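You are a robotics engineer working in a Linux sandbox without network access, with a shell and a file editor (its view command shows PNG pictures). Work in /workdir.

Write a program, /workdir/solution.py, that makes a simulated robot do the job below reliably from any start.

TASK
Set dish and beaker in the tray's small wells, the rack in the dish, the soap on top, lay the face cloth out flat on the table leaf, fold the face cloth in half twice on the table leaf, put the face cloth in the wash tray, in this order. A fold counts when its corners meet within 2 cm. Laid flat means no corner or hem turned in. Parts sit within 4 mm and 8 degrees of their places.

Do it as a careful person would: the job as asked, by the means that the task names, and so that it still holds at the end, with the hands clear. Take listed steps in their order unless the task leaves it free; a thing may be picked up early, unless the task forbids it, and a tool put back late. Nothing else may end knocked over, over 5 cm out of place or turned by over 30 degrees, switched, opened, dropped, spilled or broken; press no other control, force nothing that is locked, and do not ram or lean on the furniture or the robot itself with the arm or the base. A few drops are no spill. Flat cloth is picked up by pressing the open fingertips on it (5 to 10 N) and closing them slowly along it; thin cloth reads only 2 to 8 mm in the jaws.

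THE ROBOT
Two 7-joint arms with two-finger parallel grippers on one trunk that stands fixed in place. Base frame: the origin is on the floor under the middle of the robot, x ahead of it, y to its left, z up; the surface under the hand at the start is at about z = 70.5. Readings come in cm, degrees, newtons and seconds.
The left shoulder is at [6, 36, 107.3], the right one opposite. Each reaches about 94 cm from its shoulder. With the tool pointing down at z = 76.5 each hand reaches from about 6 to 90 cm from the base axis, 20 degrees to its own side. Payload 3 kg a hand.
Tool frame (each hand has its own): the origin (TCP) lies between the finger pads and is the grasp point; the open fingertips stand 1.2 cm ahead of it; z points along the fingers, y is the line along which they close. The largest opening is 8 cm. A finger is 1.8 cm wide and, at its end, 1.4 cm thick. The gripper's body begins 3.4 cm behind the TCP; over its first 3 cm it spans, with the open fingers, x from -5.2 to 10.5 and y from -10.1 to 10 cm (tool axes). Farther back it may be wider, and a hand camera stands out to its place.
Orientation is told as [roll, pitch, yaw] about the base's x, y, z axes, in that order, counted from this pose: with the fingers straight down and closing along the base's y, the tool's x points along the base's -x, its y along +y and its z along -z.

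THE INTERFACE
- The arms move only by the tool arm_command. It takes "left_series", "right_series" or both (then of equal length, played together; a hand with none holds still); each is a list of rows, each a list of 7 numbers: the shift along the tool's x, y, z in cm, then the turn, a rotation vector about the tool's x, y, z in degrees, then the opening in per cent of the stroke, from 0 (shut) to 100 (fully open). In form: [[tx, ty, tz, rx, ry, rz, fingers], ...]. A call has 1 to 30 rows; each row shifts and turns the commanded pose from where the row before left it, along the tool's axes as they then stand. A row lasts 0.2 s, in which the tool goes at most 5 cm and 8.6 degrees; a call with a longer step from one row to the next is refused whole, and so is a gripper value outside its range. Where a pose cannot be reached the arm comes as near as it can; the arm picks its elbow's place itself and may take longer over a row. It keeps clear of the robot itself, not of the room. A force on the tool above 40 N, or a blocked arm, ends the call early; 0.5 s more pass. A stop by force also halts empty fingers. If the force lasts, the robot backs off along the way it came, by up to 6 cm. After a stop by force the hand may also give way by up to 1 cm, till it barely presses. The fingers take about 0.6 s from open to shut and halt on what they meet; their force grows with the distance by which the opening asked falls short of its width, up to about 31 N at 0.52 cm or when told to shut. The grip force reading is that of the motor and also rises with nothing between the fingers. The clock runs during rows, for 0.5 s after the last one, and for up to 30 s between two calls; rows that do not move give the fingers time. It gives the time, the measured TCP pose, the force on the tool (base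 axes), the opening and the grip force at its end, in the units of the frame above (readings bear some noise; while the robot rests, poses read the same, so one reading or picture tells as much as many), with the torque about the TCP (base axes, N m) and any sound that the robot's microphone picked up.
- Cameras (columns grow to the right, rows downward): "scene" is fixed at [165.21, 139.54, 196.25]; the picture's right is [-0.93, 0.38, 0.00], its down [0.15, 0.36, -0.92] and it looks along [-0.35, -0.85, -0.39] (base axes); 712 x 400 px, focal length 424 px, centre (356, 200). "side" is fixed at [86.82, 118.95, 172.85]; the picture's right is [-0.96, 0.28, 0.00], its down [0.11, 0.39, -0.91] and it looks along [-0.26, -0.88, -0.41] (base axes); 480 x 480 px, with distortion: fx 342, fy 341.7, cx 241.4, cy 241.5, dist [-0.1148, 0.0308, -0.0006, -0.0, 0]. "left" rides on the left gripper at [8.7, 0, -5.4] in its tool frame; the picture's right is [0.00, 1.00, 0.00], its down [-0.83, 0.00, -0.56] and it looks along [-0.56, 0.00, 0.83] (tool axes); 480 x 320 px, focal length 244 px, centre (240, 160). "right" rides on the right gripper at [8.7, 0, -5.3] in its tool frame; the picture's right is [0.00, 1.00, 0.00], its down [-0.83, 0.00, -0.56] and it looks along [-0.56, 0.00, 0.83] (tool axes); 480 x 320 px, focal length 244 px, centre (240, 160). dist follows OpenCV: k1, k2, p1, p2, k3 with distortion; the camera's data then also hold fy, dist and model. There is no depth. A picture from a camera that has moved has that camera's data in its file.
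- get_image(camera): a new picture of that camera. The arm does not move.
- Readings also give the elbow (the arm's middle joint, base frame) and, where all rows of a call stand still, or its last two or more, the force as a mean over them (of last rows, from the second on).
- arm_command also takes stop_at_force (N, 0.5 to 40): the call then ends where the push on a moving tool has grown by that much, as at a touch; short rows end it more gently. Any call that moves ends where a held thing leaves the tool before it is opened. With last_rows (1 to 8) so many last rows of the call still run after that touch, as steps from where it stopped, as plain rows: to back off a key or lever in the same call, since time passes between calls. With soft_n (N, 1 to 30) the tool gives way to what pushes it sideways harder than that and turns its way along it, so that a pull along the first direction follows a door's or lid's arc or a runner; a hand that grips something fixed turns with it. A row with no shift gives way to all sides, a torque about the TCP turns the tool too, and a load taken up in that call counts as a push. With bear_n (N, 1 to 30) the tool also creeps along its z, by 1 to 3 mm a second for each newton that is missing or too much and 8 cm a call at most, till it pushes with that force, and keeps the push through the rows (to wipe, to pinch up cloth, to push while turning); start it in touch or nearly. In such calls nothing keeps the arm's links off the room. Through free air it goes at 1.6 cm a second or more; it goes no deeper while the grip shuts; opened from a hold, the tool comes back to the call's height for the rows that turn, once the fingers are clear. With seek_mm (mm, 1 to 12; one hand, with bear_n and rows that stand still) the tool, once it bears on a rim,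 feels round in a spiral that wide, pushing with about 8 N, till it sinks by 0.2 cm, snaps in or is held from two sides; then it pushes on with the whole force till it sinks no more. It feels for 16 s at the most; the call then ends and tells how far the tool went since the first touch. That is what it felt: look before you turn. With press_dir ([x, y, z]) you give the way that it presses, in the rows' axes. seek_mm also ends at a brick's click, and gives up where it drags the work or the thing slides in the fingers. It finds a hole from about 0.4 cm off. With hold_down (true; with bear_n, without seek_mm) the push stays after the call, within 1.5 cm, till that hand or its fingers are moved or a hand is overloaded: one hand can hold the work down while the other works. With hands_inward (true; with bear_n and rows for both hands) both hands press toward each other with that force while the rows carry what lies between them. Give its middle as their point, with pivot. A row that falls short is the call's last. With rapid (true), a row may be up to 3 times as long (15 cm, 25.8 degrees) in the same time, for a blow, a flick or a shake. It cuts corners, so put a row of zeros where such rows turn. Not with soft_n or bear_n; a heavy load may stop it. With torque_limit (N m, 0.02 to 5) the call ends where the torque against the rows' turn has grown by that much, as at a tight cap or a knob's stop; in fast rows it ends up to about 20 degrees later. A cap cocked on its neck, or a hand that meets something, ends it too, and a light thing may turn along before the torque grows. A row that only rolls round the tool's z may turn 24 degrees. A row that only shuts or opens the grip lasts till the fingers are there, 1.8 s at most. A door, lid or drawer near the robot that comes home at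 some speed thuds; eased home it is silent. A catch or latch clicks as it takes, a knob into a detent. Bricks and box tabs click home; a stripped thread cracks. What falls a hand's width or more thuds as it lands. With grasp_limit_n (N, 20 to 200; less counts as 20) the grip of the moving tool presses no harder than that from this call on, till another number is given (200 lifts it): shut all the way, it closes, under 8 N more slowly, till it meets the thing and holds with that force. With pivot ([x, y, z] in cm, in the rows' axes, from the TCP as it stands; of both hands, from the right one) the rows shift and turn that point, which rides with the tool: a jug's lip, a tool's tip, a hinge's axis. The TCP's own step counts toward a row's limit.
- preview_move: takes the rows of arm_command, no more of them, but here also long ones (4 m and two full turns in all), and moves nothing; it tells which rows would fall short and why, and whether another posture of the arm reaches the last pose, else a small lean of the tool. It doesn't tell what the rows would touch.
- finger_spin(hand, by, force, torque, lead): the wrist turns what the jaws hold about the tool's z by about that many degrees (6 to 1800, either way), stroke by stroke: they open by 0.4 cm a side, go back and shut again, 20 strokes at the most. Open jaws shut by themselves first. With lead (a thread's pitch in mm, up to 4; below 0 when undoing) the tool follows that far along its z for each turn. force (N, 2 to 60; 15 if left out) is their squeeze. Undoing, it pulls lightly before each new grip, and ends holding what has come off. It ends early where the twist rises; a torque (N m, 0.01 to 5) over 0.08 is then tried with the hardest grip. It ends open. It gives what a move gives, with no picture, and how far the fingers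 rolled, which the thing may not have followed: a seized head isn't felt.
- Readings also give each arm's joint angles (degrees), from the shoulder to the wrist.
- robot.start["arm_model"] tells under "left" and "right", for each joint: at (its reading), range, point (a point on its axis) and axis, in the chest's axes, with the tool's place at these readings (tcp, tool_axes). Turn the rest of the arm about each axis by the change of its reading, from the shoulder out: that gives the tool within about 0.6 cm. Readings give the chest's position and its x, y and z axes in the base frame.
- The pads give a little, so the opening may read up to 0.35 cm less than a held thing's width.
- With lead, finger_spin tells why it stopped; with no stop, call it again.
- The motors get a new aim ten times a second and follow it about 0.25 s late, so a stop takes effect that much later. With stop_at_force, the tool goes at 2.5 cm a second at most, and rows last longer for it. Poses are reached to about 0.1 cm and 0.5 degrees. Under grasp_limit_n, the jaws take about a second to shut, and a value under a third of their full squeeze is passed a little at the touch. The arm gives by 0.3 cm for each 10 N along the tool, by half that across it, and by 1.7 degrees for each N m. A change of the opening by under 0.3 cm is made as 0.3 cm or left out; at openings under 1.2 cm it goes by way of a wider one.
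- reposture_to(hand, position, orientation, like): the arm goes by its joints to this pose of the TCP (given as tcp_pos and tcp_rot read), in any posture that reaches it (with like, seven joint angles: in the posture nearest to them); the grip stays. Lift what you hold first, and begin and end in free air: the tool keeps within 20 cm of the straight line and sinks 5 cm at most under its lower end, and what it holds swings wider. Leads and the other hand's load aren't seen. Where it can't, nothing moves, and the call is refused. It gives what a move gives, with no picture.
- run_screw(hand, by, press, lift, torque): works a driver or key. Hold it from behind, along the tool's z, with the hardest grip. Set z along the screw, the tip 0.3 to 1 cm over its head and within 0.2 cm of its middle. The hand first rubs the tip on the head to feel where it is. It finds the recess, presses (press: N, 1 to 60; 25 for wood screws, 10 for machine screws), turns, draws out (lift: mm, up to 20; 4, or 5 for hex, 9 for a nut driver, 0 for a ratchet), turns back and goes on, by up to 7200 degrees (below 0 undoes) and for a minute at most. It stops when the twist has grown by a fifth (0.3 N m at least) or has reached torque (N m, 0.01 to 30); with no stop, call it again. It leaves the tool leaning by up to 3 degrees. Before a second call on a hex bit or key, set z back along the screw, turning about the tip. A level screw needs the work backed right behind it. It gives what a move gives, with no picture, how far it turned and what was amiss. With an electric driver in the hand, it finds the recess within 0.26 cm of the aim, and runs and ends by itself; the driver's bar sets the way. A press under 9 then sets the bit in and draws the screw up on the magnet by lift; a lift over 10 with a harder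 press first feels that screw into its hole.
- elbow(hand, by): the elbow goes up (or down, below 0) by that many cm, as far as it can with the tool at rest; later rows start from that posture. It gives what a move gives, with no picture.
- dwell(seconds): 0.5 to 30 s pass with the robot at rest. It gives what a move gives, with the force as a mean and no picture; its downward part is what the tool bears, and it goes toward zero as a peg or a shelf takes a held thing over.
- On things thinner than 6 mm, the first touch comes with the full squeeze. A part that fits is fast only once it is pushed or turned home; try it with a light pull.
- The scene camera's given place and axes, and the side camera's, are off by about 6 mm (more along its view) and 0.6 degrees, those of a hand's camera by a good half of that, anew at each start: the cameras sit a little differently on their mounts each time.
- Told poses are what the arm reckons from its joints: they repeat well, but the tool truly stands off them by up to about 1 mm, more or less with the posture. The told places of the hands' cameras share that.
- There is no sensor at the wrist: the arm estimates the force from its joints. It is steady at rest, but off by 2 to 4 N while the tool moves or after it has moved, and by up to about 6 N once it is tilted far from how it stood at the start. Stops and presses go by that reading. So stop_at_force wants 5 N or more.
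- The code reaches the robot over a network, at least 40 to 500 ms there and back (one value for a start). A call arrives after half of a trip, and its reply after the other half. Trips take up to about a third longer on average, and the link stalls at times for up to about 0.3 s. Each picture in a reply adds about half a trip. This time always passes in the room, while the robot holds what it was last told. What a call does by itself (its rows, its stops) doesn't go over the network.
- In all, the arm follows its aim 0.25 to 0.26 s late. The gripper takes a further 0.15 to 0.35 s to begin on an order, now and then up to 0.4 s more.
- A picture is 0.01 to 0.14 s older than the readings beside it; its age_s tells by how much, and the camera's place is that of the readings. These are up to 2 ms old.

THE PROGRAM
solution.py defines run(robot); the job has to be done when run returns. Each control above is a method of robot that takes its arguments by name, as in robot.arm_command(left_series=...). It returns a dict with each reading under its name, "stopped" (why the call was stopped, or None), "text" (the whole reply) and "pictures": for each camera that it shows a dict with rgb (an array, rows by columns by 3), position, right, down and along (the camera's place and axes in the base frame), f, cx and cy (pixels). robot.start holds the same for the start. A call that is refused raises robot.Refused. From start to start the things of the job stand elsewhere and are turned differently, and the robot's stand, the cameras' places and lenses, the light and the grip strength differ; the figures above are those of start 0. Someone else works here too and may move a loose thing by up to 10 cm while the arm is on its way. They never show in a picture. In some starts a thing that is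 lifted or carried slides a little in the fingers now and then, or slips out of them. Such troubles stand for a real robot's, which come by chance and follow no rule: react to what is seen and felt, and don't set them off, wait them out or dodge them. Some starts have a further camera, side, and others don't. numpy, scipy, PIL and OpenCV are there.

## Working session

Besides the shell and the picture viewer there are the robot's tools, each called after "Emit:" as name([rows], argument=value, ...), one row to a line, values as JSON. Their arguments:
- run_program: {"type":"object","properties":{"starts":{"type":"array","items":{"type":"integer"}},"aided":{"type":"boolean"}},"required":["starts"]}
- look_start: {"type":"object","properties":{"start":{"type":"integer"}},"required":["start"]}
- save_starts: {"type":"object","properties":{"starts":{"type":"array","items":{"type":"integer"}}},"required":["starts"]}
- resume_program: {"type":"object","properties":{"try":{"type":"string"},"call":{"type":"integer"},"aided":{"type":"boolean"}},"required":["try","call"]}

Start 0 reads:
clock: 0.0
left_tcp_pos: [52.42, 27.92, 97.58]
left_tcp_rot: [0.0, 0.0, 0.0]
left_force: [0.0, 0.0, 0.0]
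left_wrist_torque: [0.0, 0.0, 0.0]
left_finger_gap: 8.01
left_grasp_force: 0.1
left_joint angles: [5.0, -5.4, 4.8, 140.2, 0.6, 45.1, 9.4]
left_elbow: [11.2, 34.79, 139.49]
right_tcp_pos: [56.47, -12.69, 102.5]
right_tcp_rot: [0.0, 0.0, 0.0]
right_force: [0.0, 0.0, 0.0]
right_wrist_torque: [0.0, 0.0, 0.0]
right_finger_gap: 8.01
right_grasp_force: 0.0
right_joint angles: [19.9, 4.1, 5.0, 120.5, -0.4, 55.3, 25.1]
right_elbow: [15.6, -31.79, 138.2]
chest position: [0.02, -0.01, 107.3]
chest axes: [[1.0, -0.0002, 0.0], [0.0002, 1.0, 0.0], [0.0, 0.0, 1.0]]
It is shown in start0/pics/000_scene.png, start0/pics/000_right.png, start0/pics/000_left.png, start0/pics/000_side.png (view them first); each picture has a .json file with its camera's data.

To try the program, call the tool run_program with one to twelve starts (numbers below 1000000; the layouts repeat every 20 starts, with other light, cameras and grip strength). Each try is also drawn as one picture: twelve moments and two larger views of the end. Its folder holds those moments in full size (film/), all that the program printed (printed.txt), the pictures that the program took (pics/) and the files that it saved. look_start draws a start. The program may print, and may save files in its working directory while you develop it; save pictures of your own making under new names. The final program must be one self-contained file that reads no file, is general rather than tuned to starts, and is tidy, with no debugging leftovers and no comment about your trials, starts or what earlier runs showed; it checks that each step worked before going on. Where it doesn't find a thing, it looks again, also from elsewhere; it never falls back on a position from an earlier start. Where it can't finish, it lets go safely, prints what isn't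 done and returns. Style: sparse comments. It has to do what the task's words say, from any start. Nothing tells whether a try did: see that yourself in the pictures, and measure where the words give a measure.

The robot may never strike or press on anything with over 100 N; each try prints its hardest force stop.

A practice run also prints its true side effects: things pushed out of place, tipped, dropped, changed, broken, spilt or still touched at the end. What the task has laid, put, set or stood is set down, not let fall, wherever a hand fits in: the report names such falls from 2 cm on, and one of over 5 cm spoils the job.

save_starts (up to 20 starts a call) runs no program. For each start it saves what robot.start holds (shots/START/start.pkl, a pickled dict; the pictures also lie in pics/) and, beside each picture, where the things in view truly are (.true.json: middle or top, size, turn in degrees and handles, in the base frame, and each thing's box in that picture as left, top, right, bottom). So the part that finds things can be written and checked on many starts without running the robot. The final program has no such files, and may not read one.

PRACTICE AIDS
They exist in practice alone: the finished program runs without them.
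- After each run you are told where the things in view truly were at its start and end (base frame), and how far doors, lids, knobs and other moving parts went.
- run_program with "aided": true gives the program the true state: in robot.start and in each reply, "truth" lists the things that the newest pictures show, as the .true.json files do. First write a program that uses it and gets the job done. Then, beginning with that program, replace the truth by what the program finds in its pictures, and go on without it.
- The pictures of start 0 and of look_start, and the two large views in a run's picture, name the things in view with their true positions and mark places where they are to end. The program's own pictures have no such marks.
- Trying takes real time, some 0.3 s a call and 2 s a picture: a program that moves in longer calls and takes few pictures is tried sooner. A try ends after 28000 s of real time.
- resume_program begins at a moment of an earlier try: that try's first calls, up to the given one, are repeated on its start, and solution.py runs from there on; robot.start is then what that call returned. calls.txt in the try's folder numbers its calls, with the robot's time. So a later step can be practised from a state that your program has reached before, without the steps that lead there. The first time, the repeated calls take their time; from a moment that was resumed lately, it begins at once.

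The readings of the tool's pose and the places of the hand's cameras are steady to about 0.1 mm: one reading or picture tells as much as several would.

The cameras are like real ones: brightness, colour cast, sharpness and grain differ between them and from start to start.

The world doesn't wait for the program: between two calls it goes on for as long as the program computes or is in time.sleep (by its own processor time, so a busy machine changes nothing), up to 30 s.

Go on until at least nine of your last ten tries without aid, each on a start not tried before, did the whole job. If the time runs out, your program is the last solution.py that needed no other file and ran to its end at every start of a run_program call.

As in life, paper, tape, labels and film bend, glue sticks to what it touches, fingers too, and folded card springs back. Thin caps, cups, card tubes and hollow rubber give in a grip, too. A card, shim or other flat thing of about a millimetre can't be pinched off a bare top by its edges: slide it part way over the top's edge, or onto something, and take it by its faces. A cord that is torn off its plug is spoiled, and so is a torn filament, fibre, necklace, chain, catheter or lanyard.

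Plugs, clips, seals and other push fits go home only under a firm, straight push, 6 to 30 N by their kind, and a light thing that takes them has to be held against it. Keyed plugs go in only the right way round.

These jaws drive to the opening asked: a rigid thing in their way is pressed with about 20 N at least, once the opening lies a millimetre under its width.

```bash
cd /workdir; ls -laR . | head -50; for f in start0/pics/*.json; do echo $f; cat $f; echo; done; nproc; free -g; python3 -V; pip list 2>/dev/null
```

```text
.:
total 16
drwxr-xr-x  4 agent agent 4096 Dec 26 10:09 .
drwxr-xr-x 22 root  root  4096 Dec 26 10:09 ..
drwxr-xr-x  2 agent agent 4096 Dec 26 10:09 pics
drwxr-xr-x  3 agent agent 4096 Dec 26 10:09 start0

./pics:
total 8
drwxr-xr-x 2 agent agent 4096 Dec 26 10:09 .
drwxr-xr-x 4 agent agent 4096 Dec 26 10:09 ..

./start0:
total 12
drwxr-xr-x 3 agent agent 4096 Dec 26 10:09 .
drwxr-xr-x 4 agent agent 4096 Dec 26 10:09 ..
drwxr-xr-x 2 agent agent 4096 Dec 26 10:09 pics

./start0/pics:
total 1224
drwxr-xr-x 2 agent agent   4096 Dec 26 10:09 .
drwxr-xr-x 3 agent agent   4096 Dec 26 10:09 ..
-rw-r--r-- 1 agent agent    193 Jan  1  1970 000_left.json
-rw-r--r-- 1 agent agent 214882 Jan  1  1970 000_left.png
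-rw-r--r-- 1 agent agent    195 Jan  1  1970 000_right.json
-rw-r--r-- 1 agent agent 214968 Jan  1  1970 000_right.png
-rw-r--r-- 1 agent agent    198 Jan  1  1970 000_scene.json
-rw-r--r-- 1 agent agent 448665 Jan  1  1970 000_scene.png
-rw-r--r-- 1 agent agent    271 Jan  1  1970 000_side.json
-rw-r--r-- 1 agent agent 342498 Jan  1  1970 000_side.png
start0/pics/000_left.json
{"position": [43.73, 27.96, 102.85], "right": [-0.0017, 1.0, 0.0008], "down": [0.8271, 0.0009, 0.5621], "along": [0.5621, 0.0016, -0.8271], "f": 243.6, "cx": 240.0, "cy": 160.0, "age_s": 0.032}
start0/pics/000_right.json
{"position": [47.76, -12.74, 107.83], "right": [-0.0007, 1.0, 0.0012], "down": [0.8263, -0.0001, 0.5633], "along": [0.5633, 0.0015, -0.8263], "f": 243.6, "cx": 240.0, "cy": 160.0, "age_s": 0.025}
start0/pics/000_scene.json
{"position": [165.21, 139.54, 196.25], "right": [-0.9255, 0.3787, 0.0], "down": [0.1464, 0.3577, -0.9223], "along": [-0.3493, -0.8536, -0.3865], "f": 424.5, "cx": 356.0, "cy": 200.0, "age_s": 0.096}
start0/pics/000_side.json
{"position": [86.82, 118.95, 172.85], "right": [-0.96, 0.2799, 0.0], "down": [0.1139, 0.3906, -0.9135], "along": [-0.2557, -0.877, -0.4069], "f": 342.0, "cx": 241.4, "cy": 241.5, "fy": 341.7, "dist": [-0.1148, 0.0308, -0.0006, -0.0, 0], "model": "radial", "age_s": 0.064}
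2
               total        used        free      shared  buff/cache   available
Mem:               3           0           3           0           0           3
Swap:              0           0           0
Python 3.13.15
```

View /workdir/start0/pics/000_scene.png

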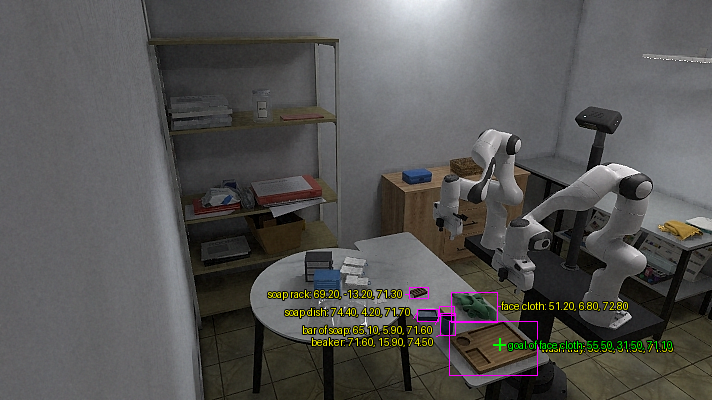

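View /workdir/start0/pics/000_right.png

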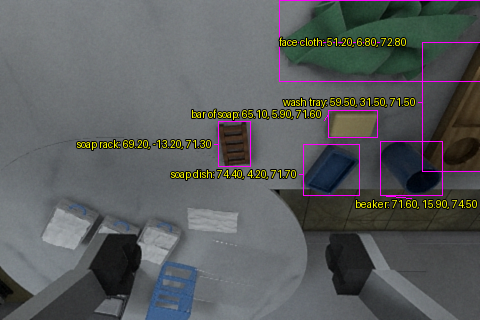

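View /workdir/start0/pics/000_left.png

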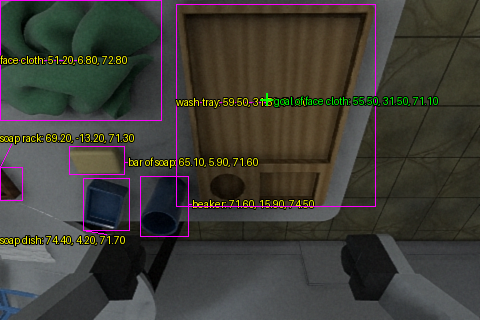

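View /workdir/start0/pics/000_side.png

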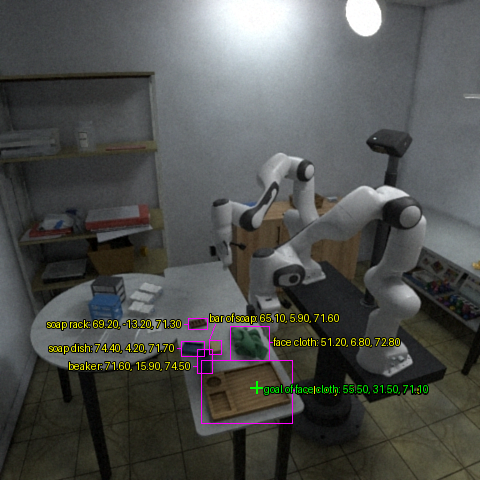

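Emit:
save_starts(starts=[0,1,2,3,4,5,6,7,8,9,10,11,12,13,14,15,16,17,18,19])

```text
shots/0: start.pkl, pics/000_scene.true.json, pics/000_right.true.json, pics/000_left.true.json, pics/000_side.true.json
shots/1: start.pkl, pics/000_scene.true.json, pics/000_right.true.json, pics/000_left.true.json, pics/000_side.true.json
shots/2: start.pkl, pics/000_scene.true.json, pics/000_right.true.json, pics/000_left.true.json, pics/000_side.true.json
shots/3: start.pkl, pics/000_scene.true.json, pics/000_right.true.json, pics/000_left.true.json, pics/000_side.true.json
shots/4: start.pkl, pics/000_scene.true.json, pics/000_right.true.json, pics/000_left.true.json, pics/000_side.true.json
shots/5: start.pkl, pics/000_scene.true.json, pics/000_right.true.json, pics/000_left.true.json, pics/000_side.true.json
shots/6: start.pkl, pics/000_scene.true.json, pics/000_right.true.json, pics/000_left.true.json, pics/000_side.true.json
shots/7: start.pkl, pics/000_scene.true.json, pics/000_right.true.json, pics/000_left.true.json, pics/000_side.true.json
shots/8: start.pkl, pics/000_scene.true.json, pics/000_right.true.json, pics/000_left.true.json, pics/000_side.true.json
shots/9: start.pkl, pics/000_scene.true.json, pics/000_right.true.json, pics/000_left.true.json, pics/000_side.true.json
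shots/10: start.pkl, pics/000_scene.true.json, pics/000_right.true.json, pics/000_left.true.json, pics/000_side.true.json
shots/11: start.pkl, pics/000_scene.true.json, pics/000_right.true.json, pics/000_left.true.json, pics/000_side.true.json
shots/12: start.pkl, pics/000_scene.true.json, pics/000_right.true.json, pics/000_left.true.json, pics/000_side.true.json
shots/13: start.pkl, pics/000_scene.true.json, pics/000_right.true.json, pics/000_left.true.json, pics/000_side.true.json
shots/14: start.pkl, pics/000_scene.true.json, pics/000_right.true.json, pics/000_left.true.json, pics/000_side.true.json
shots/15: start.pkl, pics/000_scene.true.json, pics/000_right.true.json, pics/000_left.true.json, pics/000_side.true.json
shots/16: start.pkl, pics/000_scene.true.json, pics/000_right.true.json, pics/000_left.true.json, pics/000_side.true.json
shots/17: start.pkl, pics/000_scene.true.json, pics/000_right.true.json, pics/000_left.true.json, pics/000_side.true.json
shots/18: start.pkl, pics/000_scene.true.json, pics/000_right.true.json, pics/000_left.true.json, pics/000_side.true.json
shots/19: start.pkl, pics/000_scene.true.json, pics/000_right.true.json, pics/000_left.true.json, pics/000_side.true.json
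```

```bash
cd /workdir; ls -R shots | head -40; ls pics | head; for f in shots/0/pics/*.true.json shots/0/*.true.json; do echo $f; cat $f; echo; done; python3 -c "
import numpy, scipy, cv2, PIL; print(numpy.__version__, scipy.__version__, cv2.__version__, PIL.__version__)"; python3 -c "import matplotlib"; python3 -c "import mujoco"; python3 -c "import skimage"; which gcc g++ cc
```

```text
shots:
0
1
10
11
12
13
14
15
16
17
18
19
2
3
4
5
6
7
8
9

shots/0:
pics
start.pkl

shots/0/pics:
000_left.json
000_left.png
000_left.true.json
000_right.json
000_right.png
000_right.true.json
000_scene.json
000_scene.png
000_scene.true.json
000_side.json
000_side.png
000_side.true.json

shots/0/pics/000_left.true.json
{"time_s": 0.0, "things": [{"name": "soap dish", "centre": [74.4, 4.2, 71.7], "size": [9.0, 5.8, 2.4], "yaw": -24.0, "tilt": 0, "foot_top_z": [70.5, 72.9], "box": [83, 178, 129, 230]}, {"name": "soap rack", "centre": [69.2, -13.2, 71.3], "size": [7.8, 4.6, 1.6], "yaw": 6.0, "tilt": 0, "foot_top_z": [70.5, 72.1], "box": [0, 167, 22, 200]}, {"name": "bar of soap", "centre": [65.1, 5.9, 71.6], "size": [6.8, 4.2, 2.2], "yaw": -90.0, "tilt": 0, "foot_top_z": [70.5, 72.7], "box": [69, 146, 124, 174]}, {"name": "beaker", "centre": [71.6, 15.9, 74.5], "size": [5.4, 5.4, 8.0], "yaw": -96.0, "tilt": 0, "foot_top_z": [70.5, 78.5], "box": [140, 176, 188, 236]}, {"name": "face cloth", "centre": [51.2, 6.8, 72.8], "corners": [[57.3, 12.2, 71.9], [46.7, 17.8, 71.0], [48.9, -2.8, 71.7], [54.2, -6.2, 70.9]], "top_z": 77.0, "own_corners": [[47.7, 18.6, 70.8], [44.6, 8.2, 70.8], [53.2, -7.0, 70.8], [50.4, 17.5, 72.0]], "lies_open": 0.26, "box": [0, 0, 161, 120]}, {"name": "table leaf", "top": [60.5, -14.5, 70.5], "size": [117.0, 35.0], "yaw": -90.0}, {"name": "wash tray", "top": [55.5, 31.5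, 71.1], "size": [19.5, 19.5], "yaw": -90.0}, {"name": "wash tray", "centre": [59.5, 31.5, 71.5], "size": [21.0, 29.0, 2.0], "yaw": -90.0, "tilt": 0, "foot_top_z": [70.5, 72.5], "box": [176, 4, 375, 206]}]}
shots/0/pics/000_right.true.json
{"time_s": 0.0, "things": [{"name": "soap dish", "centre": [74.4, 4.2, 71.7], "size": [9.0, 5.8, 2.4], "yaw": -24.0, "tilt": 0, "foot_top_z": [70.5, 72.9], "box": [303, 144, 359, 195]}, {"name": "soap rack", "centre": [69.2, -13.2, 71.3], "size": [7.8, 4.6, 1.6], "yaw": 6.0, "tilt": 0, "foot_top_z": [70.5, 72.1], "box": [218, 121, 250, 166]}, {"name": "bar of soap", "centre": [65.1, 5.9, 71.6], "size": [6.8, 4.2, 2.2], "yaw": -90.0, "tilt": 0, "foot_top_z": [70.5, 72.7], "box": [328, 110, 377, 137]}, {"name": "beaker", "centre": [71.6, 15.9, 74.5], "size": [5.4, 5.4, 8.0], "yaw": -96.0, "tilt": 0, "foot_top_z": [70.5, 78.5], "box": [380, 141, 442, 195]}, {"name": "face cloth", "centre": [51.2, 6.8, 72.8], "corners": [[57.3, 12.2, 71.9], [46.7, 17.8, 71.0], [48.9, -2.8, 71.7], [54.2, -6.2, 70.9]], "top_z": 77.0, "own_corners": [[47.7, 18.6, 70.8], [44.6, 8.2, 70.8], [53.2, -7.0, 70.8], [50.4, 17.5, 72.0]], "lies_open": 0.26, "box": [279, 0, 480, 81]}, {"name": "table leaf", "top": [60.5, -14.5, 70.5], "size": [117.0, 35.0], "yaw": -90.0}, {"name": "wash tray", "top": [55.5, 31.5, 71.1], "size": [19.5, 19.5], "yaw": -90.0}, {"name": "wash tray", "centre": [59.5, 31.5, 71.5], "size": [21.0, 29.0, 2.0], "yaw": -90.0, "tilt": 0, "foot_top_z": [70.5, 72.5], "box": [422, 42, 480, 171]}]}
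shots/0/pics/000_scene.true.json
{"time_s": 0.0, "things": [{"name": "soap dish", "centre": [74.4, 4.2, 71.7], "size": [9.0, 5.8, 2.4], "yaw": -24.0, "tilt": 0, "foot_top_z": [70.5, 72.9], "box": [417, 309, 438, 321]}, {"name": "soap rack", "centre": [69.2, -13.2, 71.3], "size": [7.8, 4.6, 1.6], "yaw": 6.0, "tilt": 0, "foot_top_z": [70.5, 72.1], "box": [409, 287, 428, 298]}, {"name": "bar of soap", "centre": [65.1, 5.9, 71.6], "size": [6.8, 4.2, 2.2], "yaw": -90.0, "tilt": 0, "foot_top_z": [70.5, 72.7], "box": [439, 306, 454, 315]}, {"name": "beaker", "centre": [71.6, 15.9, 74.5], "size": [5.4, 5.4, 8.0], "yaw": -96.0, "tilt": 0, "foot_top_z": [70.5, 78.5], "box": [440, 313, 455, 335]}, {"name": "face cloth", "centre": [51.2, 6.8, 72.8], "corners": [[57.3, 12.2, 71.9], [46.7, 17.8, 71.0], [48.9, -2.8, 71.7], [54.2, -6.2, 70.9]], "top_z": 77.0, "own_corners": [[47.7, 18.6, 70.8], [44.6, 8.2, 70.8], [53.2, -7.0, 70.8], [50.4, 17.5, 72.0]], "lies_open": 0.26, "box": [451, 292, 497, 322]}, {"name": "table leaf", "top": [60.5, -14.5, 70.5], "size": [117.0, 35.0], "yaw": -90.0}, {"name": "wash tray", "top": [55.5, 31.5, 71.1], "size": [19.5, 19.5], "yaw": -90.0}, {"name": "wash tray", "centre": [59.5, 31.5, 71.5], "size": [21.0, 29.0, 2.0], "yaw": -90.0, "tilt": 0, "foot_top_z": [70.5, 72.5], "box": [449, 321, 537, 375]}]}
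shots/0/pics/000_side.true.json
{"time_s": 0.0, "things": [{"name": "soap dish", "centre": [74.4, 4.2, 71.7], "size": [9.0, 5.8, 2.4], "yaw": -24.0, "tilt": 0, "foot_top_z": [70.5, 72.9], "box": [181, 341, 204, 356]}, {"name": "soap rack", "centre": [69.2, -13.2, 71.3], "size": [7.8, 4.6, 1.6], "yaw": 6.0, "tilt": 0, "foot_top_z": [70.5, 72.1], "box": [188, 318, 207, 329]}, {"name": "bar of soap", "centre": [65.1, 5.9, 71.6], "size": [6.8, 4.2, 2.2], "yaw": -90.0, "tilt": 0, "foot_top_z": [70.5, 72.7], "box": [209, 340, 221, 354]}, {"name": "beaker", "centre": [71.6, 15.9, 74.5], "size": [5.4, 5.4, 8.0], "yaw": -96.0, "tilt": 0, "foot_top_z": [70.5, 78.5], "box": [197, 349, 212, 373]}, {"name": "face cloth", "centre": [51.2, 6.8, 72.8], "corners": [[57.3, 12.2, 71.9], [46.7, 17.8, 71.0], [48.9, -2.8, 71.7], [54.2, -6.2, 70.9]], "top_z": 77.0, "own_corners": [[47.7, 18.6, 70.8], [44.6, 8.2, 70.8], [53.2, -7.0, 70.8], [50.4, 17.5, 72.0]], "lies_open": 0.26, "box": [230, 326, 269, 360]}, {"name": "table leaf", "top": [60.5, -14.5, 70.5], "size": [117.0, 35.0], "yaw": -90.0}, {"name": "wash tray", "top": [55.5, 31.5, 71.1], "size": [19.5, 19.5], "yaw": -90.0}, {"name": "wash tray", "centre": [59.5, 31.5, 71.5], "size": [21.0, 29.0, 2.0], "yaw": -90.0, "tilt": 0, "foot_top_z": [70.5, 72.5], "box": [201, 360, 292, 423]}]}
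shots/0/*.true.json

2.3.5 1.16.1 4.12.0 12.3.0cat: 'shots/0/*.true.json': No such file or directory
Traceback (most recent call last):
  File "<string>", line 1, in <module>
    import matplotlib
ModuleNotFoundError: No module named 'matplotlib'
Traceback (most recent call last):
  File "<string>", line 1, in <module>
    import skimage
ModuleNotFoundError: No module named 'skimage'
which: no gcc in (/usr/local/sbin:/usr/local/bin:/usr/sbin:/usr/bin:/sbin:/bin)
which: no g++ in (/usr/local/sbin:/usr/local/bin:/usr/sbin:/usr/bin:/sbin:/bin)
which: no cc in (/usr/local/sbin:/usr/local/bin:/usr/sbin:/usr/bin:/sbin:/bin)
```

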